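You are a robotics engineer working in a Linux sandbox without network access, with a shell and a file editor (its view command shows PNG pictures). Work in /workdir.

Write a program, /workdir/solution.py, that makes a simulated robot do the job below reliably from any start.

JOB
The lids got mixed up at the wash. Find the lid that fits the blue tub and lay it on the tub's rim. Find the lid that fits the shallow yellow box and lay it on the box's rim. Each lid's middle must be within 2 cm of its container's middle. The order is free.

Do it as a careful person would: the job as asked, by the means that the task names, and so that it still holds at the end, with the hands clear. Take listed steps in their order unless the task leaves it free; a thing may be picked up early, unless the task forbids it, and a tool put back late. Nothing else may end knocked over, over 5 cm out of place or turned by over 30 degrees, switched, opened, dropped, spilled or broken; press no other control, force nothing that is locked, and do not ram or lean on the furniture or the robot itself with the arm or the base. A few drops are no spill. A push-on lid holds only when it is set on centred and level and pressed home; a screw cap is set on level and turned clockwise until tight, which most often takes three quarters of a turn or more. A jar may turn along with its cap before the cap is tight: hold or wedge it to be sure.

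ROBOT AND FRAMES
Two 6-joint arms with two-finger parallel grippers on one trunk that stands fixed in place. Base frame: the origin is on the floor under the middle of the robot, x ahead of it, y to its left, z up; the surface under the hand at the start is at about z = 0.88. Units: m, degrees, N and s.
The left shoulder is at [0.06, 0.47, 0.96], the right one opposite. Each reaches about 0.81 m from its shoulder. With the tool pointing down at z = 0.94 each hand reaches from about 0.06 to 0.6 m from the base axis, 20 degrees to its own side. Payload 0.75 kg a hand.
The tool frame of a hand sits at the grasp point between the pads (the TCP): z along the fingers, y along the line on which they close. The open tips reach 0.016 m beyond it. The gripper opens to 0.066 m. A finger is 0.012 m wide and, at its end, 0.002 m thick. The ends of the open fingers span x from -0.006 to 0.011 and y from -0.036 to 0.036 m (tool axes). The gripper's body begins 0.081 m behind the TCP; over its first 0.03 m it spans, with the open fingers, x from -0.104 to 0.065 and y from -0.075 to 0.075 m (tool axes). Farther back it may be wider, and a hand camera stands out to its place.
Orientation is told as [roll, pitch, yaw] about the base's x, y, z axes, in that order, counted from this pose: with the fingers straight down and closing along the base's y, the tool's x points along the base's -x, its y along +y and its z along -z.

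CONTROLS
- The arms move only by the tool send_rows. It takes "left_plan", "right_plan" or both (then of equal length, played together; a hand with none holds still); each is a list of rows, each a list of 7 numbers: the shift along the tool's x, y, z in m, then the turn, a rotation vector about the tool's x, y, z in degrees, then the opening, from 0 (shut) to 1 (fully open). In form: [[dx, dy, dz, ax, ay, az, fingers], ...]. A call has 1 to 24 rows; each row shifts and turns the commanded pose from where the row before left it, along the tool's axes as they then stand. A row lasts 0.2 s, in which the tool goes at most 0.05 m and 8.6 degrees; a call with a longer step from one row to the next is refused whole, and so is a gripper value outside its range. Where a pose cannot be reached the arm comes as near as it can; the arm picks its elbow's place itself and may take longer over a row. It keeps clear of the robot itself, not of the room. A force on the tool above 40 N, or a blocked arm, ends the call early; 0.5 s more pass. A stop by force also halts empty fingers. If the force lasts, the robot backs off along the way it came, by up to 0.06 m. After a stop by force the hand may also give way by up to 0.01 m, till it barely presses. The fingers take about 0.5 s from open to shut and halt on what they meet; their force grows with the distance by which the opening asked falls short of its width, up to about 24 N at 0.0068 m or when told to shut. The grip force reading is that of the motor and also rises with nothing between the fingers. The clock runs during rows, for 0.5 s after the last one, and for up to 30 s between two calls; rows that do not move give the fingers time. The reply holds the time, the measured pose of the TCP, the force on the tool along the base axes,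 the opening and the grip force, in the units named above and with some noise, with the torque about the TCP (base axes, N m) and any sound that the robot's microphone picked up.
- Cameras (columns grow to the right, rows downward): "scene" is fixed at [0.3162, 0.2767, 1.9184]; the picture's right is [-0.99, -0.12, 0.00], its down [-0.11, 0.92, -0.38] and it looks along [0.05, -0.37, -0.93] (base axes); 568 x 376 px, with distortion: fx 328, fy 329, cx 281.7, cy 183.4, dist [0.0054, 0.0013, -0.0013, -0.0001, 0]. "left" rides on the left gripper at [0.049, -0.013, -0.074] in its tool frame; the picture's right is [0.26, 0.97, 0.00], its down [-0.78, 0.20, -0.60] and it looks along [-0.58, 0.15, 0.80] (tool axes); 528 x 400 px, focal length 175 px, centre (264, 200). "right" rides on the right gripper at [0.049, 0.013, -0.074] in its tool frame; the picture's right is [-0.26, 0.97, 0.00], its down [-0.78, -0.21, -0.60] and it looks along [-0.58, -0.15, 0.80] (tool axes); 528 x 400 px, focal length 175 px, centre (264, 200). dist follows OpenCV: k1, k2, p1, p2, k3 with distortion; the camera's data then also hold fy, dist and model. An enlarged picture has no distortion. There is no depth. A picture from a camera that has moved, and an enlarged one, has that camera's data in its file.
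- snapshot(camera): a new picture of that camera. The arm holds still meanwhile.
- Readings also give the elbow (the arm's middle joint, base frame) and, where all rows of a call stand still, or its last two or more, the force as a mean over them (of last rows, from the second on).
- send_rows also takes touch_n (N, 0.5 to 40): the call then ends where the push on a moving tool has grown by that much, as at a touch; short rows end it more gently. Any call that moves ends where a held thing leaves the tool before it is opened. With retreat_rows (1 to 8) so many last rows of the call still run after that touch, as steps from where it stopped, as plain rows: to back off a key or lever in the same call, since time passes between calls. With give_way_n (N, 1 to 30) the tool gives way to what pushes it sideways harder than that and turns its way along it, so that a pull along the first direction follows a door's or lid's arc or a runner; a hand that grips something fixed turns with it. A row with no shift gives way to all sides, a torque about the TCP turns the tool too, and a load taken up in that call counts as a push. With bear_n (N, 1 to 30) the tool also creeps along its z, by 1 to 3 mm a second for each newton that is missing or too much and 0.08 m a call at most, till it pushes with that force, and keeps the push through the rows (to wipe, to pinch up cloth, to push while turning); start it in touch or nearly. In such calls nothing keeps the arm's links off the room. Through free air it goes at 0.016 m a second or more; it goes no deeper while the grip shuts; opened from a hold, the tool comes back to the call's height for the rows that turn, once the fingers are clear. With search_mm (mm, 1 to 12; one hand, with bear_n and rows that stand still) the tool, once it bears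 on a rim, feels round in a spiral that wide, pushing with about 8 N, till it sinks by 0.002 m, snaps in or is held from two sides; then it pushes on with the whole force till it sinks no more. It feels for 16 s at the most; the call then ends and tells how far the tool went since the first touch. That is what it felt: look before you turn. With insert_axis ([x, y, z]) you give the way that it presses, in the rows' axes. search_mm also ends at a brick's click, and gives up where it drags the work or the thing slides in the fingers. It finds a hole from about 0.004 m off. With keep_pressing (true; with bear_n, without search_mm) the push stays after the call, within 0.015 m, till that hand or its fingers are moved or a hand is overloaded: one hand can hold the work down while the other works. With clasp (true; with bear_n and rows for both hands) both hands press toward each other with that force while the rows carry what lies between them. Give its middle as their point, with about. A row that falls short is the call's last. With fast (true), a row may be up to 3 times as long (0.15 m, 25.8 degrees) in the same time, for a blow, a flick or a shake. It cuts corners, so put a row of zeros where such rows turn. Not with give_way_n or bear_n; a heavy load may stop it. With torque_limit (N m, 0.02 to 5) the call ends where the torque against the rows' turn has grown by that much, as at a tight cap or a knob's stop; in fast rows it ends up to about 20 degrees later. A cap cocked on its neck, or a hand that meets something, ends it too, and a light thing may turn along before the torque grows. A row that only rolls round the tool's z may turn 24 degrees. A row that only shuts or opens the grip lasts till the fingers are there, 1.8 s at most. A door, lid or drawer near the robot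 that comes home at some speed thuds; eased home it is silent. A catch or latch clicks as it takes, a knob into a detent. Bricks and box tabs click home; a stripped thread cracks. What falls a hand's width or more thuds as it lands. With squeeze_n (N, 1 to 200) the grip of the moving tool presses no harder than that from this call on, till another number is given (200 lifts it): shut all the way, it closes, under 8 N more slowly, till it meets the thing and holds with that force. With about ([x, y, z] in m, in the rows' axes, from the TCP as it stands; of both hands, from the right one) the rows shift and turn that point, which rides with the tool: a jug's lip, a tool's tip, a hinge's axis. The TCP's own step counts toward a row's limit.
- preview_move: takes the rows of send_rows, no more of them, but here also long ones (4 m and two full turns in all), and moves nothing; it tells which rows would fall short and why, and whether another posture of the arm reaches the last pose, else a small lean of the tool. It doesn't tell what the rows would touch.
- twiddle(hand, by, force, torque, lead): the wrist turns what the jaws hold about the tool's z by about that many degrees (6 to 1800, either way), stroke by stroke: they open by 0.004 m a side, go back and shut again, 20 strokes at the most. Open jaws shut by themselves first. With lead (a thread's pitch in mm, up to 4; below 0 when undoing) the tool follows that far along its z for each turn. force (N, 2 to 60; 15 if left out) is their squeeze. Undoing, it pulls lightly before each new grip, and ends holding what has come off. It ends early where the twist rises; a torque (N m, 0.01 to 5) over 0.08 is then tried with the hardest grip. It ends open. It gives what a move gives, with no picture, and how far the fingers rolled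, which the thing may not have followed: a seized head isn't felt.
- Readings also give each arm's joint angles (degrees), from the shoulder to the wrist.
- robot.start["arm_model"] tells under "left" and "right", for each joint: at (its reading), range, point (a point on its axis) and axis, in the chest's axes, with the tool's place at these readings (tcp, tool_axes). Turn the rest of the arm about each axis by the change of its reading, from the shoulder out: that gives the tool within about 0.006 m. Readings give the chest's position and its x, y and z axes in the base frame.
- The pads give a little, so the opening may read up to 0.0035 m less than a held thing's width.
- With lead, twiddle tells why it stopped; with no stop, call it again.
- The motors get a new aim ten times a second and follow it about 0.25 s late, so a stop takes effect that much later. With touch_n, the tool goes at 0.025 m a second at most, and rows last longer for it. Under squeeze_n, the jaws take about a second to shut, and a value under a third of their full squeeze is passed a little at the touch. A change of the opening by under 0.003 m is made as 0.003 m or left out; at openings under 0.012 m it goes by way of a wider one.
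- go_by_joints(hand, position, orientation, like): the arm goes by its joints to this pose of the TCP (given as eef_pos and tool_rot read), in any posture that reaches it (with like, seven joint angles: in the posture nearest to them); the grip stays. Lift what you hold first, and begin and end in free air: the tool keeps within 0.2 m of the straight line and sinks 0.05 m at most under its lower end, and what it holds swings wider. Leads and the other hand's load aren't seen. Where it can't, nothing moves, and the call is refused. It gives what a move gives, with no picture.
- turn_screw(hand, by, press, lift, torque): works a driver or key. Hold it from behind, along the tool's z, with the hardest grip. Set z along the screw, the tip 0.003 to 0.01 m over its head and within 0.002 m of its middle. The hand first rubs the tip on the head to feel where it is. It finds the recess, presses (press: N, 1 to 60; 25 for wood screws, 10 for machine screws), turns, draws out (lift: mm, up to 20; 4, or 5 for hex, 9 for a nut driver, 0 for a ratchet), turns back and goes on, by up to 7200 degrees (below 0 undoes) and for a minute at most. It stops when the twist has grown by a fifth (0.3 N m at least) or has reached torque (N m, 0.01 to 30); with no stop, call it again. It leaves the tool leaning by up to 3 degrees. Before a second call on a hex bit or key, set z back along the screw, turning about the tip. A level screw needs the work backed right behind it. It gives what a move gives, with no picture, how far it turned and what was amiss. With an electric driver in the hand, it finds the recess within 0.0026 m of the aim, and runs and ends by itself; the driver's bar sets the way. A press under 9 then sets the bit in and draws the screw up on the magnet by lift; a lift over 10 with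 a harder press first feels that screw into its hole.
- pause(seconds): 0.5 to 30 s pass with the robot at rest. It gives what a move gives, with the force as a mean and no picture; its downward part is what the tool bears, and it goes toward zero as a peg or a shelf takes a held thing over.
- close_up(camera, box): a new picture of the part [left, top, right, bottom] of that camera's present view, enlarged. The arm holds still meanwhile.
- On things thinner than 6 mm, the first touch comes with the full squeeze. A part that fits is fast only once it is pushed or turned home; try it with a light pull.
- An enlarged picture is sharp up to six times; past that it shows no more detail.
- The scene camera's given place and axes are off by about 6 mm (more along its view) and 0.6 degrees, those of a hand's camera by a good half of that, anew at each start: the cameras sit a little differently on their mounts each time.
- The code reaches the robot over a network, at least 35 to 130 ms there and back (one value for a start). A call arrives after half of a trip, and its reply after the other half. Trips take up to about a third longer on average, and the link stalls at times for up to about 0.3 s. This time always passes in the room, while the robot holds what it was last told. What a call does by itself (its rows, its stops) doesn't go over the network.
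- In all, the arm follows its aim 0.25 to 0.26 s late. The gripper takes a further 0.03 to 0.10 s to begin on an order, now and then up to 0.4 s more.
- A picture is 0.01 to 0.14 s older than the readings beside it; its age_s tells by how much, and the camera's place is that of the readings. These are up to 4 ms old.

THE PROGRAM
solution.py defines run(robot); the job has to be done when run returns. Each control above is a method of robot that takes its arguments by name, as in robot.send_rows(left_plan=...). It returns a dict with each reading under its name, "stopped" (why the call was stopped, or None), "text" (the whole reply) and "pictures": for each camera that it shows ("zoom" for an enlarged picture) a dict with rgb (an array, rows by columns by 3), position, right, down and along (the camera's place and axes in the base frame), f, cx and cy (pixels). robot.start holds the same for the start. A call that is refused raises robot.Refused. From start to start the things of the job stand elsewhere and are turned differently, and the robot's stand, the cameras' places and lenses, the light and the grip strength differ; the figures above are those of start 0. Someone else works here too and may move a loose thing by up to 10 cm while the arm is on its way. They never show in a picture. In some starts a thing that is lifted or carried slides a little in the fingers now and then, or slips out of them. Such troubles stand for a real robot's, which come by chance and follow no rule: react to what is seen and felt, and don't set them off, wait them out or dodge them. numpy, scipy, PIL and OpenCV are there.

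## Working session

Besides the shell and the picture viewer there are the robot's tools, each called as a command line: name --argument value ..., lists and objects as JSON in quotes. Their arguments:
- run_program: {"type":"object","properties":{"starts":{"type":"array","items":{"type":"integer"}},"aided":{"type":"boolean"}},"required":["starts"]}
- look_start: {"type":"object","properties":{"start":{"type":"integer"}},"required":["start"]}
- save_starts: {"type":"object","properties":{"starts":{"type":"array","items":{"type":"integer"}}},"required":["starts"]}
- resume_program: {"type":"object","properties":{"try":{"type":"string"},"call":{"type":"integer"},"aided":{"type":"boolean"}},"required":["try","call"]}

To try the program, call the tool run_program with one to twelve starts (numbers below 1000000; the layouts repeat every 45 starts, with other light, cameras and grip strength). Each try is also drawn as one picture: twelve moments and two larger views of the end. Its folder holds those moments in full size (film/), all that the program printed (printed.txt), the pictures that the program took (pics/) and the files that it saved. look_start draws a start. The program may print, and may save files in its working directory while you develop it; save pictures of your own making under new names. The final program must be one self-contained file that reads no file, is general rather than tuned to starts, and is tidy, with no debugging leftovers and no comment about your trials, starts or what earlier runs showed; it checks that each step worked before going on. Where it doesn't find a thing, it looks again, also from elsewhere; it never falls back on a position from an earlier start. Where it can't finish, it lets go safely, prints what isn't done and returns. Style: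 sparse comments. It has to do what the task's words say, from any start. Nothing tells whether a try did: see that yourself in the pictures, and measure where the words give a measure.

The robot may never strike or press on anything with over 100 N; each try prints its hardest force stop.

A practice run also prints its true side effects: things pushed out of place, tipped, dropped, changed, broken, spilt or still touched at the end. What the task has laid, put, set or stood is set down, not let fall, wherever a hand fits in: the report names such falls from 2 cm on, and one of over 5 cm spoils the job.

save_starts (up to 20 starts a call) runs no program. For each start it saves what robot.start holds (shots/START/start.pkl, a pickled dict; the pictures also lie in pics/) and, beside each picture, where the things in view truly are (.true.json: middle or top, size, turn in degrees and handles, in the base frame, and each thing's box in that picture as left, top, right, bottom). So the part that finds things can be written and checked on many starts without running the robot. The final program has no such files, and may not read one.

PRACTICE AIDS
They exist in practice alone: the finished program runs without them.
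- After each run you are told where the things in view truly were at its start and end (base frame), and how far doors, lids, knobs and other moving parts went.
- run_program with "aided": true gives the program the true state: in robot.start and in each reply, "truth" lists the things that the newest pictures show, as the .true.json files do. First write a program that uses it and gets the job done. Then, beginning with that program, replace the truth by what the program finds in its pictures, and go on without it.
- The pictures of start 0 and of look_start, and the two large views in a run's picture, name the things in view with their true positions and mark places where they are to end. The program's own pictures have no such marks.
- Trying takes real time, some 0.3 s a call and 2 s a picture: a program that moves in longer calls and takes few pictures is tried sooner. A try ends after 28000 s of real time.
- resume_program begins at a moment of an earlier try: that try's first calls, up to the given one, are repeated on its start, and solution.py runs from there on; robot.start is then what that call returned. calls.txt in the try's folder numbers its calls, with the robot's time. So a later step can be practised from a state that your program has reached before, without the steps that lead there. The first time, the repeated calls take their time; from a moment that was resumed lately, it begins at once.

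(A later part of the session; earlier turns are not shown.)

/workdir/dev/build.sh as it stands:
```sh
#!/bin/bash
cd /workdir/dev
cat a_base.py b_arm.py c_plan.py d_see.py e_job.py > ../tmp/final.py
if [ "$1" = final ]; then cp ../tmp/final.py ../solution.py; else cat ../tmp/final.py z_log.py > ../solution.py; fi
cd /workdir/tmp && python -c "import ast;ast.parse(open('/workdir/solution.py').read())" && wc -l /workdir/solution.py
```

run_program --starts '[93,240,95,482]' --aided true

```text
start 93: the program ran to its end; ended at 177 s after 146 calls; force stops 0; side effects: none; picture: runs/045_start93/film.png
truly, at the start (base frame, m): blue tub lid middle [0.42, 0.22, 1.009], turned -180.0 degrees; blue tub middle [0.375, -0.017, 0.908], turned -74.0 degrees; yellow food box lid middle [0.48, -0.45, 1.009], turned 90.0 degrees; yellow food box middle [0.56, -0.22, 1.006], turned 180.0 degrees; sugar pot middle [0.42, 0.22, 0.942], turned 90.0 degrees; mixing bowl middle [0.56, -0.22, 0.935], turned 90.0 degrees; measuring cup middle [0.48, -0.45, 0.943], turned 90.0 degrees; mug middle [0.617, 0.216, 0.936], turned -85.0 degrees; top counter drawer middle [0.543, 0.449, 0.744], slid to 0.0 (shut 0.0, open 0.46)
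truly, at the end (base frame, m): blue tub lid middle [0.375, -0.016, 0.936], turned 105.0 degrees; blue tub middle [0.375, -0.017, 0.908], turned -74.0 degrees; yellow food box lid middle [0.561, -0.22, 1.022], turned 179.0 degrees; yellow food box middle [0.56, -0.22, 1.006], turned 180.0 degrees; sugar pot lid middle [0.42, -0.69, 0.915], turned 90.0 degrees; measuring cup middle [0.48, -0.45, 0.943], turned 90.0 degrees
truly, parts that move: top counter drawer slides from 0 (shut) to 460 (open) mm: 0 at the start, 0 to 0 on the way, 0 at the end; calculator zero key slides from 0 (shut) to 2 (open) mm: -0 at the start, -0 to -0 on the way, -0 at the end; calculator clear key slides from 0 (shut) to 2 (open) mm: -0 at the start, -0 to -0 on the way, -0 at the end; calculator one key slides from 0 (shut) to 2 (open) mm: -0 at the start, -0 to -0 on the way, -0 at the end; calculator divide key slides from 0 (shut) to 2 (open) mm: -0 at the start, -0 to -0 on the way, -0 at the end; calculator three key slides from 0 (shut) to 2 (open) mm: -0 at the start, -0 to -0 on the way, -0 at the end; calculator two key slides from 0 (shut) to 2 (open) mm: -0 at the start, -0 to -0 on the way, -0 at the end; calculator six key slides from 0 (shut) to 2 (open) mm: -0 at the start, -0 to -0 on the way, -0 at the end

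start 240: the program ran to its end; ended at 166 s after 146 calls; force stops 0; side effects: none; picture: runs/045_start240/film.png
truly, at the start (base frame, m): blue tub lid middle [0.42, 0.27, 1.009], turned -180.0 degrees; blue tub middle [0.393, 0.026, 0.908], turned -161.0 degrees; yellow food box lid middle [0.48, -0.4, 1.009], turned 90.0 degrees; yellow food box middle [0.56, -0.17, 1.006], turned 180.0 degrees; sugar pot middle [0.42, 0.27, 0.942], turned 90.0 degrees; mixing bowl middle [0.56, -0.17, 0.935], turned 90.0 degrees; measuring cup middle [0.48, -0.4, 0.943], turned 90.0 degrees; calculator equals key middle [0.62, 0.137, 0.899], slid to -0.0 (shut 0.0, open 0.002); calculator divide key middle [0.625, 0.16, 0.899], slid to -0.0 (shut 0.0, open 0.002); mug middle [0.617, 0.266, 0.936], turned -85.0 degrees
truly, at the end (base frame, m): blue tub lid middle [0.394, 0.027, 0.936], turned -159.0 degrees; blue tub middle [0.393, 0.026, 0.908], turned -161.0 degrees; yellow food box lid middle [0.559, -0.167, 1.022], turned -179.0 degrees; yellow food box middle [0.56, -0.17, 1.006], turned -180.0 degrees; sugar pot lid middle [0.385, -0.6, 0.915], turned 90.0 degrees; measuring cup middle [0.48, -0.4, 0.943], turned 90.0 degrees
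truly, parts that move: calculator equals key slides from 0 (shut) to 2 (open) mm: -0 at the start, -0 to -0 on the way, -0 at the end; calculator divide key slides from 0 (shut) to 2 (open) mm: -0 at the start, -0 to -0 on the way, -0 at the end; calculator two key slides from 0 (shut) to 2 (open) mm: -0 at the start, -0 to -0 on the way, -0 at the end; calculator three key slides from 0 (shut) to 2 (open) mm: -0 at the start, -0 to -0 on the way, -0 at the end; calculator plus key slides from 0 (shut) to 2 (open) mm: -0 at the start, -0 to -0 on the way, -0 at the end; calculator five key slides from 0 (shut) to 2 (open) mm: -0 at the start, -0 to -0 on the way, -0 at the end; calculator six key slides from 0 (shut) to 2 (open) mm: -0 at the start, -0 to -0 on the way, -0 at the end; calculator minus key slides from 0 (shut) to 2 (open) mm: -0 at the start, -0 to -0 on the way, -0 at the end

start 95: the program ran to its end; ended at 184 s after 145 calls; force stops 0; side effects: none; picture: runs/045_start95/film.png
truly, at the start (base frame, m): blue tub lid middle [0.42, 0.17, 1.009], turned -180.0 degrees; blue tub middle [0.41, -0.062, 0.908], turned 90.0 degrees; yellow food box lid middle [0.48, -0.5, 1.009], turned 90.0 degrees; yellow food box middle [0.56, -0.27, 1.006], turned 180.0 degrees; mixing bowl middle [0.56, -0.27, 0.935], turned 90.0 degrees; measuring cup middle [0.48, -0.5, 0.943], turned 90.0 degrees; sugar pot middle [0.42, 0.17, 0.942], turned 90.0 degrees; mug middle [0.617, 0.166, 0.936], turned -85.0 degrees; top counter drawer middle [0.543, 0.399, 0.744], slid to 0.0 (shut 0.0, open 0.46)
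truly, at the end (base frame, m): blue tub lid middle [0.41, -0.06, 0.936], turned -89.0 degrees; blue tub middle [0.41, -0.062, 0.908], turned 90.0 degrees; yellow food box lid middle [0.559, -0.271, 1.022], turned -180.0 degrees; yellow food box middle [0.56, -0.27, 1.006], turned -180.0 degrees; sugar pot lid middle [0.36, -0.7, 0.915], turned 90.0 degrees; measuring cup middle [0.48, -0.5, 0.943], turned 90.0 degrees
truly, parts that move: top counter drawer slides from 0 (shut) to 460 (open) mm: 0 at the start, 0 to 0 on the way, 0 at the end; calculator three key slides from 0 (shut) to 2 (open) mm: -0 at the start, -0 to -0 on the way, -0 at the end; calculator four key slides from 0 (shut) to 2 (open) mm: -0 at the start, -0 to -0 on the way, -0 at the end; calculator plus key slides from 0 (shut) to 2 (open) mm: -0 at the start, -0 to -0 on the way, -0 at the end; calculator five key slides from 0 (shut) to 2 (open) mm: -0 at the start, -0 to -0 on the way, -0 at the end; calculator six key slides from 0 (shut) to 2 (open) mm: -0 at the start, -0 to -0 on the way, -0 at the end; calculator seven key slides from 0 (shut) to 2 (open) mm: -0 at the start, -0 to -0 on the way, -0 at the end; calculator minus key slides from 0 (shut) to 2 (open) mm: -0 at the start, -0 to -0 on the way, -0 at the end

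start 482: the program ran to its end; ended at 189 s after 152 calls; force stops 0; side effects: none; picture: runs/045_start482/film.png
truly, at the start (base frame, m): blue tub lid middle [0.52, 0.32, 1.009], turned -180.0 degrees; blue tub middle [0.595, 0.062, 0.908], turned 4.0 degrees; yellow food box lid middle [0.58, -0.35, 1.009], turned 90.0 degrees; yellow food box middle [0.66, -0.12, 1.006], turned 180.0 degrees; measuring cup middle [0.58, -0.35, 0.943], turned 90.0 degrees
truly, at the end (base frame, m): blue tub lid middle [0.591, 0.059, 0.938], turned -176.0 degrees; blue tub middle [0.595, 0.062, 0.908], turned 4.0 degrees; yellow food box lid middle [0.659, -0.122, 1.022], turned -1.0 degrees; yellow food box middle [0.66, -0.12, 1.006], turned 180.0 degrees; sugar pot lid middle [0.52, -0.504, 0.915], turned 90.0 degrees
truly, parts that move: calculator clear key slides from 0 (shut) to 2 (open) mm: -0 at the start, -0 to -0 on the way, -0 at the end; calculator zero key slides from 0 (shut) to 2 (open) mm: -0 at the start, -0 to -0 on the way, -0 at the end; calculator divide key slides from 0 (shut) to 2 (open) mm: -0 at the start, -0 to -0 on the way, -0 at the end; calculator two key slides from 0 (shut) to 2 (open) mm: -0 at the start, -0 to -0 on the way, -0 at the end; calculator one key slides from 0 (shut) to 2 (open) mm: -0 at the start, -0 to -0 on the way, -0 at the end; calculator three key slides from 0 (shut) to 2 (open) mm: -0 at the start, -0 to -0 on the way, -0 at the end; calculator five key slides from 0 (shut) to 2 (open) mm: -0 at the start, -0 to -0 on the way, -0 at the end; calculator four key slides from 0 (shut) to 2 (open) mm: -0 at the start, -0 to -0 on the way, -0 at the end
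```

```bash
cd /workdir/dev; grep -hE ' (search|find) ' ../runs/045_start9[35]/log.txt | sed 's/  */ /g' | grep -v 'yel\|lidy'; ./build.sh; cat y_fault.py >> ../solution.py; cat >> ../solution.py <<'E'
MODES=[(110,dict(blind=1)),(-168,dict(aimblue=1,aimyellow=2)),(-160,dict(shift={'lid of the blue tub':[.05,.06,0],'yellow box':[-.05,.05,0]})),(-5,dict(shift={'blue tub':[.02,-.07,0],'lid of the yellow box':[.0,-.08,0]}))]
E
```

```text
 find 0 blub 0.62 [371. -14. 934.] 106
 find 0 blub 0.56 [371. -14. 934.] 106
 find 0 lidb 0.10 [ 355. 224. 1012.] -179
 find 0 lidb 0.11 [365. -28. 879.] 107
 find 1 blub 0.30 [ 426. 261. 1009.] 177
 find 1 blub 0.38 [417. -8. 847.] 102
 find 1 blub 0.09 [ 426. 261. 1010.] 177
 find 1 lidb 0.46 [450. 250. 982.] 178
 find 1 lidb 0.07 [382. 89. 959.] -167
 find 1 lidb 0.43 [449. 250. 983.] 178
 search blue 0.24 pics 7 hand 1 [-4. 3. 0.] [-3. 4. 0.]
 find 0 blub 0.54 [411. -67. 936.] 89
 find 0 blub 0.39 [411. -67. 937.] -91
 find 0 lidb 0.28 [416. -88. 862.] 89
 find 0 lidb 0.17 [ 422. 166. 1005.] 180
 find 0 lidb 0.07 [408. -89. 860.] -91
 find 1 blub 0.35 [366. -91. 955.] 87
 find 1 blub 0.29 [ 376. 166. 1046.] -2
 find 1 blub 0.09 [ 376. 167. 1047.] 179
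 find 1 lidb 0.29 [374. -96. 951.] 88
 find 1 lidb 0.43 [ 391. 150. 1026.] -2
 find 1 lidb 0.38 [ 391. 150. 1026.] 178
 search blue 0.24 pics 9 hand 1 [ 1. -5. 0.] [ 2. -5. -8.]
1304 /workdir/solution.py
```

run_program --starts '[49,27,225,65]' --aided true

```text
start 49: the program ran to its end; ended at 222 s after 163 calls; force stops 0; side effects: none; picture: runs/046_start49/film.png
truly, at the start (base frame, m): blue tub lid middle [0.42, 0.17, 1.009], turned -180.0 degrees; blue tub middle [0.351, -0.001, 0.908], turned 110.0 degrees; yellow food box lid middle [0.48, -0.5, 1.009], turned 90.0 degrees; yellow food box middle [0.56, -0.27, 1.006], turned 180.0 degrees; mixing bowl middle [0.56, -0.27, 0.935], turned 90.0 degrees; sugar pot middle [0.42, 0.17, 0.942], turned 90.0 degrees; measuring cup middle [0.48, -0.5, 0.943], turned 90.0 degrees; mug middle [0.617, 0.166, 0.936], turned -85.0 degrees; top counter drawer middle [0.543, 0.399, 0.744], slid to 0.0 (shut 0.0, open 0.46)
truly, at the end (base frame, m): blue tub lid middle [0.353, -0.002, 0.936], turned 110.0 degrees; blue tub middle [0.351, -0.001, 0.908], turned 110.0 degrees; yellow food box lid middle [0.56, -0.269, 1.022], turned -180.0 degrees; yellow food box middle [0.56, -0.27, 1.006], turned 180.0 degrees; measuring cup middle [0.48, -0.5, 0.943], turned 90.0 degrees; sugar pot lid middle [0.42, -0.741, 0.915], turned 90.0 degrees
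truly, parts that move: top counter drawer slides from 0 (shut) to 460 (open) mm: 0 at the start, 0 to 0 on the way, 0 at the end; calculator clear key slides from 0 (shut) to 2 (open) mm: -0 at the start, -0 to -0 on the way, -0 at the end; calculator zero key slides from 0 (shut) to 2 (open) mm: -0 at the start, -0 to -0 on the way, -0 at the end; calculator divide key slides from 0 (shut) to 2 (open) mm: -0 at the start, -0 to -0 on the way, -0 at the end; calculator equals key slides from 0 (shut) to 2 (open) mm: -0 at the start, -0 to -0 on the way, -0 at the end; calculator one key slides from 0 (shut) to 2 (open) mm: -0 at the start, -0 to -0 on the way, -0 at the end; calculator two key slides from 0 (shut) to 2 (open) mm: -0 at the start, -0 to -0 on the way, -0 at the end; calculator three key slides from 0 (shut) to 2 (open) mm: -0 at the start, -0 to -0 on the way, -0 at the end

start 27: the program ran to its end; ended at 390 s after 306 calls; force stops 0; side effects: none; picture: runs/046_start27/film.png
truly, at the start (base frame, m): blue tub lid middle [0.42, 0.17, 1.009], turned -180.0 degrees; blue tub middle [0.463, -0.011, 0.908], turned -168.0 degrees; yellow food box lid middle [0.48, -0.5, 1.009], turned 90.0 degrees; yellow food box middle [0.56, -0.27, 1.006], turned 180.0 degrees; mixing bowl middle [0.56, -0.27, 0.935], turned 90.0 degrees; sugar pot middle [0.42, 0.17, 0.942], turned 90.0 degrees; measuring cup middle [0.48, -0.5, 0.943], turned 90.0 degrees
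truly, at the end (base frame, m): blue tub lid middle [0.463, -0.009, 0.936], turned -168.0 degrees; blue tub middle [0.463, -0.011, 0.908], turned -168.0 degrees; yellow food box lid middle [0.56, -0.271, 1.022], turned 180.0 degrees; yellow food box middle [0.56, -0.27, 1.006], turned -180.0 degrees; sugar pot lid middle [0.42, -0.662, 0.915], turned 90.0 degrees; measuring cup middle [0.48, -0.5, 0.943], turned 90.0 degrees
truly, parts that move: calculator clear key slides from 0 (shut) to 2 (open) mm: -0 at the start, -0 to -0 on the way, -0 at the end; calculator zero key slides from 0 (shut) to 2 (open) mm: -0 at the start, -0 to -0 on the way, -0 at the end; calculator divide key slides from 0 (shut) to 2 (open) mm: -0 at the start, -0 to -0 on the way, -0 at the end; calculator equals key slides from 0 (shut) to 2 (open) mm: -0 at the start, -0 to -0 on the way, -0 at the end; calculator two key slides from 0 (shut) to 2 (open) mm: -0 at the start, -0 to -0 on the way, -0 at the end; calculator three key slides from 0 (shut) to 2 (open) mm: -0 at the start, -0 to -0 on the way, -0 at the end; calculator plus key slides from 0 (shut) to 2 (open) mm: -0 at the start, -0 to -0 on the way, -0 at the end; calculator five key slides from 0 (shut) to 2 (open) mm: -0 at the start, -0 to -0 on the way, -0 at the end
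blue tub: injected at aim
yellow box: injected at aim
yellow box: injected at aim

start 225: the program ran to its end; ended at 220 s after 191 calls; force stops 0; side effects: none; picture: runs/046_start225/film.png
truly, at the start (base frame, m): blue tub lid middle [0.42, 0.27, 1.009], turned -180.0 degrees; blue tub middle [0.395, 0.11, 0.908], turned -160.0 degrees; yellow food box lid middle [0.48, -0.4, 1.009], turned 90.0 degrees; yellow food box middle [0.56, -0.17, 1.006], turned 180.0 degrees; sugar pot middle [0.42, 0.27, 0.942], turned 90.0 degrees; mixing bowl middle [0.56, -0.17, 0.935], turned 90.0 degrees; measuring cup middle [0.48, -0.4, 0.943], turned 90.0 degrees; calculator equals key middle [0.62, 0.137, 0.899], slid to -0.0 (shut 0.0, open 0.002); calculator divide key middle [0.625, 0.16, 0.899], slid to -0.0 (shut 0.0, open 0.002); calculator zero key middle [0.63, 0.184, 0.899], slid to -0.0 (shut 0.0, open 0.002); calculator plus key middle [0.643, 0.132, 0.899], slid to -0.0 (shut 0.0, open 0.002); mug middle [0.617, 0.266, 0.936], turned -85.0 degrees; calculator three key middle [0.648, 0.156, 0.899], slid to -0.0 (shut 0.0, open 0.002)
truly, at the end (base frame, m): blue tub lid middle [0.398, 0.112, 0.936], turned -159.0 degrees; blue tub middle [0.395, 0.11, 0.908], turned -160.0 degrees; yellow food box lid middle [0.56, -0.167, 1.022], turned -179.0 degrees; yellow food box middle [0.56, -0.17, 1.006], turned -180.0 degrees; sugar pot lid middle [0.453, -0.6, 0.915], turned 90.0 degrees; measuring cup middle [0.48, -0.4, 0.943], turned 90.0 degrees
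truly, parts that move: calculator equals key slides from 0 (shut) to 2 (open) mm: -0 at the start, -0 to -0 on the way, -0 at the end; calculator divide key slides from 0 (shut) to 2 (open) mm: -0 at the start, -0 to -0 on the way, -0 at the end; calculator zero key slides from 0 (shut) to 2 (open) mm: -0 at the start, -0 to -0 on the way, -0 at the end; calculator plus key slides from 0 (shut) to 2 (open) mm: -0 at the start, -0 to -0 on the way, -0 at the end; calculator three key slides from 0 (shut) to 2 (open) mm: -0 at the start, -0 to -0 on the way, -0 at the end; calculator one key slides from 0 (shut) to 2 (open) mm: -0 at the start, -0 to -0 on the way, -0 at the end; calculator two key slides from 0 (shut) to 2 (open) mm: -0 at the start, -0 to -0 on the way, -0 at the end; calculator clear key slides from 0 (shut) to 2 (open) mm: -0 at the start, -0 to -0 on the way, -0 at the end
blue tub: the blue tub is not where it was seen

start 65: the program ran to its end; ended at 228 s after 195 calls; force stops 0; side effects: none; picture: runs/046_start65/film.png
truly, at the start (base frame, m): blue tub lid middle [0.42, 0.27, 1.009], turned -180.0 degrees; blue tub middle [0.42, 0.018, 0.908], turned -5.0 degrees; yellow food box lid middle [0.48, -0.4, 1.009], turned 90.0 degrees; yellow food box middle [0.56, -0.17, 1.006], turned 180.0 degrees; sugar pot middle [0.42, 0.27, 0.942], turned 90.0 degrees; measuring cup middle [0.48, -0.4, 0.943], turned 90.0 degrees; mixing bowl middle [0.56, -0.17, 0.935], turned 90.0 degrees; mug middle [0.617, 0.266, 0.936], turned -85.0 degrees
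truly, at the end (base frame, m): blue tub lid middle [0.422, 0.018, 0.936], turned 175.0 degrees; blue tub middle [0.421, 0.018, 0.908], turned -5.0 degrees; yellow food box lid middle [0.559, -0.167, 1.022], turned -179.0 degrees; yellow food box middle [0.56, -0.17, 1.006], turned -180.0 degrees; sugar pot lid middle [0.455, -0.6, 0.915], turned 90.0 degrees; measuring cup middle [0.48, -0.4, 0.943], turned 90.0 degrees
truly, parts that move: calculator clear key slides from 0 (shut) to 2 (open) mm: -0 at the start, -0 to -0 on the way, -0 at the end; calculator zero key slides from 0 (shut) to 2 (open) mm: -0 at the start, -0 to -0 on the way, -0 at the end; calculator divide key slides from 0 (shut) to 2 (open) mm: -0 at the start, -0 to -0 on the way, -0 at the end; calculator equals key slides from 0 (shut) to 2 (open) mm: -0 at the start, -0 to -0 on the way, -0 at the end; calculator one key slides from 0 (shut) to 2 (open) mm: -0 at the start, -0 to -0 on the way, -0 at the end; calculator two key slides from 0 (shut) to 2 (open) mm: -0 at the start, -0 to -0 on the way, -0 at the end; calculator three key slides from 0 (shut) to 2 (open) mm: -0 at the start, -0 to -0 on the way, -0 at the end; calculator plus key slides from 0 (shut) to 2 (open) mm: -0 at the start, -0 to -0 on the way, -0 at the end
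blue tub: the blue tub is not where it was seen
```

```bash
cd /workdir/dev; cat build.sh; ./build.sh final; wc -l ../solution.py; cat ../solution.py | head -420
```

```text
#!/bin/bash
cd /workdir/dev
cat a_base.py b_arm.py c_plan.py d_see.py e_job.py > ../tmp/final.py
if [ "$1" = final ]; then cp ../tmp/final.py ../solution.py; else cat ../tmp/final.py z_log.py > ../solution.py; fi
cd /workdir/tmp && python -c "import ast;ast.parse(open('/workdir/solution.py').read())" && wc -l /workdir/solution.py
1224 /workdir/solution.py
1224 ../solution.py
"""Lay the fitting lids on the blue tub and on the yellow box.

A lid is wider than the jaws open, so it is pinched by its faces at an edge, laid on the rim
a little short so that the lower finger stays outside the wall, and then pushed to the middle.
"""
import itertools
import warnings
from contextlib import suppress
from dataclasses import dataclass, replace
from functools import partial

import cv2
import numpy as np
from scipy import ndimage
from scipy.spatial.transform import Rotation

TABLE = 0.88
UP = np.array([0.0, 0.0, 1.0])
TIP = 0.016
LID_THICKNESS = 0.008
FLANGE = 0.004
OVERHANG = 0.002
WALL = 0.003
STAND_RADIUS = 0.05


class Trouble(Exception):
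    """A step did not work out."""


def rot_y(degrees):
    c, s = np.cos(np.radians(degrees)), np.sin(np.radians(degrees))
    return np.array([[c, 0, s], [0, 1, 0], [-s, 0, c]])


def rot_z(degrees):
    c, s = np.cos(np.radians(degrees)), np.sin(np.radians(degrees))
    return np.array([[c, -s, 0], [s, c, 0], [0, 0, 1]])


def turn(vector):
    return Rotation.from_rotvec(vector).as_matrix()


def turn_vector(R):
    return Rotation.from_matrix(R).as_rotvec()


def heading(vector):
    return np.degrees(np.arctan2(vector[1], vector[0]))


def tool_axes(yaw, pitch, roll):
    """Fingers toward yaw and pitched below the level; at roll 0 the jaws close level."""
    return rot_z(yaw) @ rot_y(90 + pitch) @ rot_z(roll)


@dataclass(frozen=True)
class Pose:
    p: np.ndarray
    R: np.ndarray

    def __matmul__(self, other):
        return Pose(self.p + self.R @ other.p, self.R @ other.R)

    def __add__(self, shift):
        return Pose(self.p + shift, self.R)

    def inverse(self):
        return Pose(-self.R.T @ self.p, self.R.T)

    def apply(self, points):
        return np.asarray(points) @ self.R.T + self.p

    def at_height(self, z):
        return self + UP * (z - self.p[2])

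    def gap(self, other):
        """Distance in m and angle in degrees to another pose."""
        angle = np.degrees(np.linalg.norm(turn_vector(self.R.T @ other.R)))
        return np.linalg.norm(other.p - self.p), angle

    def line_to(self, other, step, angle_step):
        distance, angle = self.gap(other)
        count = int(max(1, np.ceil(distance / step), np.ceil(angle / angle_step)))
        vector = turn_vector(self.R.T @ other.R)
        return [Pose(self.p + (other.p - self.p) * k, self.R @ turn(vector * k))
                for k in np.arange(1, count + 1) / count]

    @property
    def yaw(self):
        return heading(self.R[:, 0])

    @property
    def tilt(self):
        return np.degrees(np.arccos(np.clip(self.R[2, 2], -1, 1)))

    def levelled(self):
        return Pose(self.p, rot_z(self.yaw))


@dataclass(eq=False)
class Thing:
    """A box-shaped thing. Its pose is the middle of its top, with x along its length."""
    name: str
    colour: str
    length: float
    width: float
    height: float
    hollow: bool
    pose: Pose = None
    stand: Pose = None

    def half(self, side):
        """Distance from the middle to a side; sides count quarter turns from +x."""
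        return (self.length, self.width)[side % 2] / 2

    @property
    def depth(self):
        return self.height if self.hollow else LID_THICKNESS

    @property
    def raised(self):
        return self.pose.p[2] - self.depth > TABLE + 0.045


def lid_for(container):
    return Thing('lid of the ' + container.name, container.colour, container.length + 2 * OVERHANG,
                 container.width + 2 * OVERHANG, FLANGE, False)


class Arm:
    """Kinematics and straight moves of one arm, with the joints' friction lag fed forward.

    pose is the tool as read from the motors, tool is where the cameras place it, and error lies between them.
    """
    JOINTS = [0, 1, 3, 4, 5, 6]
    LAG = np.array([0.25, 0.85, 0.55, 0.3, 0.35, 0.3])
    PARKED = np.array([-35.0, -45.0, 105.0, 0.0, 70.0, 0.0])
    FINGERS_DOWN = np.diag([-1.0, 1.0, -1.0])

    def __init__(self, robot, side, readings):
        self.robot, self.side, self.readings = robot, side, readings
        model = robot.start['arm_model'][side]
        points = np.array(model['point']) + robot.start['chest position']
        tcp = np.array(model['tcp']) + robot.start['chest position']
        self.sign = -1 if side == 'left' else 1
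        self.limits = np.array(model['range'])[self.JOINTS]
        self.shoulder = points[1]
        upper = points[3] - points[1]
        self.upper = np.linalg.norm(upper)
        self.fore = np.linalg.norm(points[5] - points[3])
        self.hand = np.linalg.norm(tcp - points[5])
        outward = rot_z(self.sign * model['at'][0])[:, 0]
        self.crook = np.degrees(np.arctan2(upper @ outward, upper[2])) - model['at'][1]
        self.opening = 1.0
        self.error = Pose(np.zeros(3), np.eye(3))
        self.sag = np.array([0.0, -0.7, -0.35, 0.0, 0.0, 0.0])
        self.command = self.forward(self.joints + self.sag)

    @property
    def pose(self):
        R = Rotation.from_euler('xyz', self.readings[self.side + '_tool_rot'], degrees=True).as_matrix()
        return Pose(np.array(self.readings[self.side + '_eef_pos']), R @ self.FINGERS_DOWN)

    @property
    def tool(self):
        return self.pose @ self.error

    @tool.setter
    def tool(self, seen):
        self.error = self.pose.inverse() @ seen

    @property
    def joints(self):
        return np.array(self.readings[self.side + '_joint angles'])[self.JOINTS]

    @property
    def width(self):
        return self.readings[self.side + '_gripper_width']

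    def elbow(self, q):
        return self.shoulder + rot_z(self.sign * q[0]) @ rot_y(q[1] + self.crook)[:, 2] * self.upper

    def forward(self, q):
        fore = rot_z(self.sign * q[0]) @ rot_y(q[1] + q[2])
        R = fore @ rot_z(self.sign * q[3]) @ rot_y(q[4]) @ rot_z(self.sign * q[5])
        return Pose(self.elbow(q) + fore[:, 2] * self.fore + R[:, 2] * self.hand, R)

    def solve(self, pose, bend):
        """Joint angles for a pose with the wrist bent to the given side, ranges aside."""
        wrist = pose.p - self.hand * pose.R[:, 2] - self.shoulder
        cosine = (wrist @ wrist - self.upper ** 2 - self.fore ** 2) / (2 * self.upper * self.fore)
        fold = np.arccos(np.clip(cosine, -1, 1))
        lean = np.arctan2(np.hypot(*wrist[:2]), wrist[2]) - np.arctan2(
            self.fore * np.sin(fold), self.upper + self.fore * np.cos(fold))
        swing, lift, fold = heading(wrist), np.degrees(lean) - self.crook, np.degrees(fold) + self.crook
        M = (rot_z(swing) @ rot_y(lift + fold)).T @ pose.R
        return np.array([self.sign * swing, lift, fold, self.sign * heading(bend * M[:2, 2]),
                         bend * np.degrees(np.arccos(np.clip(M[2, 2], -1, 1))),
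                         self.sign * heading(bend * M[2, :2] * [-1, 1])])

    def slack(self, q):
        """Degrees left to the nearest joint stop, stretched or folded elbow, or straight wrist."""
        stops = np.minimum(q - self.limits[:, 0], self.limits[:, 1] - q).min()
        return min(stops, q[2] - self.crook - 18, 168 - q[2], abs(q[4]) - 14, 115 - abs(q[0]))

    def path_slack(self, poses, bend):
        """The least slack on straight moves through the poses."""
        line = poses[:1] + [pose for a, b in zip(poses, poses[1:]) for pose in a.line_to(b, 0.03, 6)]
        q = np.array([self.solve(pose, bend) for pose in line])
        if len(q) > 1 and np.abs(np.diff(q, axis=0)).max() > 60:
            return -90.0
        return min(self.slack(row) for row in q)

    @property
    def bend(self):
        return 1 if self.joints[4] >= 0 else -1

    def note(self, reply):
        self.readings.update(reply)
        if reply['stopped'] or any('out of reach' in key for key in reply):
            self.command = self.forward(self.joints + self.sag)
        if reply['stopped']:
            raise Trouble(f"the {self.side} arm stopped: {reply['stopped']}")

    def swing_to(self, pose, bend):
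        """Change posture through free air. Where the robot finds no way, a pose close by will do."""
        like = np.insert(self.solve(pose, bend), 2, 0).tolist()
        with warnings.catch_warnings():
            warnings.simplefilter('ignore')
            angles = Rotation.from_matrix(pose.R @ self.FINGERS_DOWN).as_euler('xyz', degrees=True).tolist()
        for goal in (pose + UP * rise for rise in (0, 0.003, 0.006, 0.009)):
            with suppress(self.robot.Refused):
                reply = self.robot.go_by_joints(hand=self.side, position=goal.p.tolist(), orientation=angles, like=like)
                self.command, self.error = goal, Pose(np.zeros(3), np.eye(3))
                return self.note(reply)
        raise Trouble(f'the {self.side} arm finds no way to its next pose')

    @property
    def parked(self):
        return np.abs(self.joints - self.PARKED).max() < 6

    def park(self):
        self.swing_to(self.forward(self.PARKED), 1)

    def send(self, rows):
        for first in range(0, len(rows), 24):
            self.note(self.robot.send_rows(**{self.side + '_plan': rows[first:first + 24]}))

    def move(self, goal, step=0.03):
        goal, bend = goal @ self.error.inverse(), self.bend
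        q = self.solve(self.pose, bend)
        lag = self.solve(self.command, bend) - q - self.sag
        line = self.pose.line_to(goal, step, 200 * step)
        swiftest = np.abs(np.diff([q] + [self.solve(pose, bend) for pose in line], axis=0)).max()
        if swiftest > 12:
            step *= max(0.25, 12 / swiftest)
            line = self.pose.line_to(goal, step, 200 * step)
        rows, travel = [], np.zeros(6)
        for pose in line:
            change = (self.solve(pose, bend) - q + 180) % 360 - 180
            q = q + change
            lag = np.clip(lag + change * 2.5, np.minimum(lag, -self.LAG), np.maximum(lag, self.LAG))
            travel = np.where(travel * change > 0, travel + change, change)
            for aim in self.command.line_to(self.forward(q + self.sag + lag), 0.048, 8.4):
                row = self.command.inverse() @ aim
                rows.append([*row.p.tolist(), *np.degrees(turn_vector(row.R)).tolist(), self.opening])
                self.command = aim
        self.send(rows)
        if self.bend == bend:
            seen = self.solve(self.command, bend) - self.solve(self.pose, bend) - self.LAG * np.sign(travel)
            self.sag += np.where(np.abs(travel) > 1, 0.6, 0) * np.clip(seen - self.sag, -2, 2)

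    def reach(self, goal, step=0.03, within=0.0015):
        """Move, and correct by the readings until the tool is there."""
        for _ in range(5):
            self.move(goal, step)
            distance, angle = self.tool.gap(goal)
            if distance < within and angle < 0.8:
                return
        if distance > 0.012:
            raise Trouble(f'the {self.side} hand does not get to its goal')

    def set_jaws(self, opening, rows=1):
        stages = np.linspace(self.opening, opening, rows + 1)[1:]
        self.opening = float(opening)
        self.send([[0, 0, 0, 0, 0, 0, float(stage)] for stage in stages])


# The hand as balls (x, y, z, radius) in the tool frame: rail, camera, bracket, motor, wrist, finger roots.
HAND = np.array(
    [(x, y, -0.087, 0.012) for x in (-0.012, 0.012) for y in (-0.064, -0.04, 0.04, 0.064)]
    + [(0.052, 0, -0.077, 0.025), (-0.045, 0, -0.1, 0.025), (-0.087, 0, -0.118, 0.028)]
    + [(0, 0, -0.11, 0.036), (0, 0, -0.15, 0.038), (0, 0, -0.2, 0.045)]
    + [(x, y, -0.05, 0.014) for x in (-0.016, 0.016) for y in (-0.04, 0.04)])
OPEN_TIPS = np.array([(0, y, 0.011, 0.007) for y in (-0.035, 0.035)])
BACK_OFF = 0.04
TABLE_GAP = 0.016
SURVEY_RISE = 0.06
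CARRY_RISE = 0.1
SWING_RISE = 0.045
PUSH_RISE = 0.13
PUSH_GAP = 0.025
TIPPED = 11


def obstacles(things, lifted=None):
    """The things and their stands as upright prisms: (pose of the top, half sizes, rounding, depth)."""
    prisms = []
    for thing in things:
        if thing is not lifted:
            prisms.append((thing.pose.levelled(), np.array([thing.half(0), thing.half(1)]), 0, thing.depth))
        if thing.stand:
            prisms.append((thing.stand, np.zeros(2), thing.half(0) - 0.005 if thing.hollow else STAND_RADIUS, 1))
    return prisms


def clearance(tool, prisms, balls=HAND):
    points, radii = tool.apply(balls[:, :3]), balls[:, 3]
    least = (points[:, 2] - radii).min() - TABLE
    for top, half, rounding, depth in prisms:
        local = (points - top.p) @ top.R
        beside = np.linalg.norm(np.maximum(np.abs(local[:, :2]) - half, 0), axis=1) - rounding
        above = np.maximum(local[:, 2], -depth - local[:, 2])
        least = min(least, (np.hypot(np.maximum(beside, 0), np.maximum(above, 0)) - radii).min())
    return least


def backed_off(tool, distance=BACK_OFF):
    return tool + -distance * rot_z(heading(tool.R[:, 2]))[:, 0]


def crowding(gap):
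    return 6 * max(0, 1 - gap / 0.035) ** 2


def straining(slack):
    return 4 * max(0, 1 - slack / 20) ** 2


def tipped(pose, downhill, hinge, degrees):
    """The pose tilted toward a heading of its own frame, about a line through its point hinge."""
    axis = Pose(hinge, rot_z(downhill))
    return pose @ axis @ Pose(np.zeros(3), rot_y(degrees)) @ axis.inverse()


def take_pose(lid, grip):
    """The tool's pose for the pinch. A level lid gets tipped on its stand, which keeps the hand's rail high."""
    if lid.pose.tilt > TIPPED:
        return lid.pose @ grip
    inward = grip.R[:, 2]
    lever = STAND_RADIUS - grip.p @ inward
    tilt = min(8, np.degrees(0.015 / lever))
    return tipped(lid.pose.levelled(), heading(inward), inward * STAND_RADIUS - UP * LID_THICKNESS, tilt) @ grip


def lay_pose(container, lid, grip, side, end):
    """The lid's pose at release: far edge on the rim, and short enough for the lower finger to pass the wall.

    grip is the tool in the lid's frame, side the gripped side, and end (0 or 1) the way round.
    """
    outward = rot_z(90 * side)[:, 0]
    tips = grip.apply([[-0.006, 0, TIP], [0.009, 0, TIP]]) @ outward
    short = container.half(side) - tips.min() + 0.01
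    flat = Pose(container.pose.p + UP * FLANGE, rot_z(container.pose.yaw + 180 * end))
    flat = flat + flat.R @ outward * short
    for tilt in range(3, 19):
        pose = tipped(flat, 90 * side + 180, -outward * lid.half(side) - UP * FLANGE, tilt)
        if clearance(pose @ grip, []) > TABLE_GAP:
            break
    return pose


def resting(pose, container):
    """A lid's pose, laid level on the rim."""
    return pose.levelled().at_height(container.pose.p[2] + (FLANGE + LID_THICKNESS) / 2)


@dataclass
class Grasp:
    arm: Arm
    bend: int
    grip: Pose
    side: int
    end: int
    cost: float


def edge_grips(lid):
    """Pinches at the lid's edges whose lower finger misses the stand: (side, tool in the lid's frame, cost)."""
    for side, slant, roll in itertools.product(range(4), range(-40, 41, 5), (-90, 90)):
        reach = lid.half(side + 1) - 0.022
        for along in np.linspace(-reach, reach, 2 * int(reach / 0.015) + 1):
            free = STAND_RADIUS + 0.003
            depth = min(0.02, lid.half(side) - np.sqrt(max(0, free ** 2 - max(0, abs(along) - 0.008) ** 2)))
            if depth > 0.016:
                R = tool_axes(90 * side + 180 + slant, 0, roll)
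                tip = rot_z(90 * side) @ [lid.half(side) - depth, along, -LID_THICKNESS / 2]
                cost = (slant / 25) ** 2 + (along / reach) ** 2
                yield side, Pose(tip - R[:, 2] * TIP, R), cost


def carried(tool, height, pitch=0):
    """The tool raised, with its jaws closing upright."""
    return Pose(tool.p, tool_axes(heading(tool.R[:, 2]), pitch, np.copysign(90, tool.R[2, 1]))).at_height(height)


def aloft(tool, height):
    """Where swings to and from a pose near the work begin and end."""
    return carried(tool, height + SWING_RISE, 20)


def watch_pose(arm, point):
    """A pose from which the hand's camera looks down at the counter round a point."""
    yaw, distance = heading(point - arm.shoulder), np.linalg.norm((point - arm.shoulder)[:2])
    short = max(0.25, distance - 0.3)
    R = tool_axes(yaw, heading([short, 0.29]) + 3, 0)
    return Pose(point - short * rot_z(yaw)[:, 0], R).at_height(TABLE + 0.42)
```

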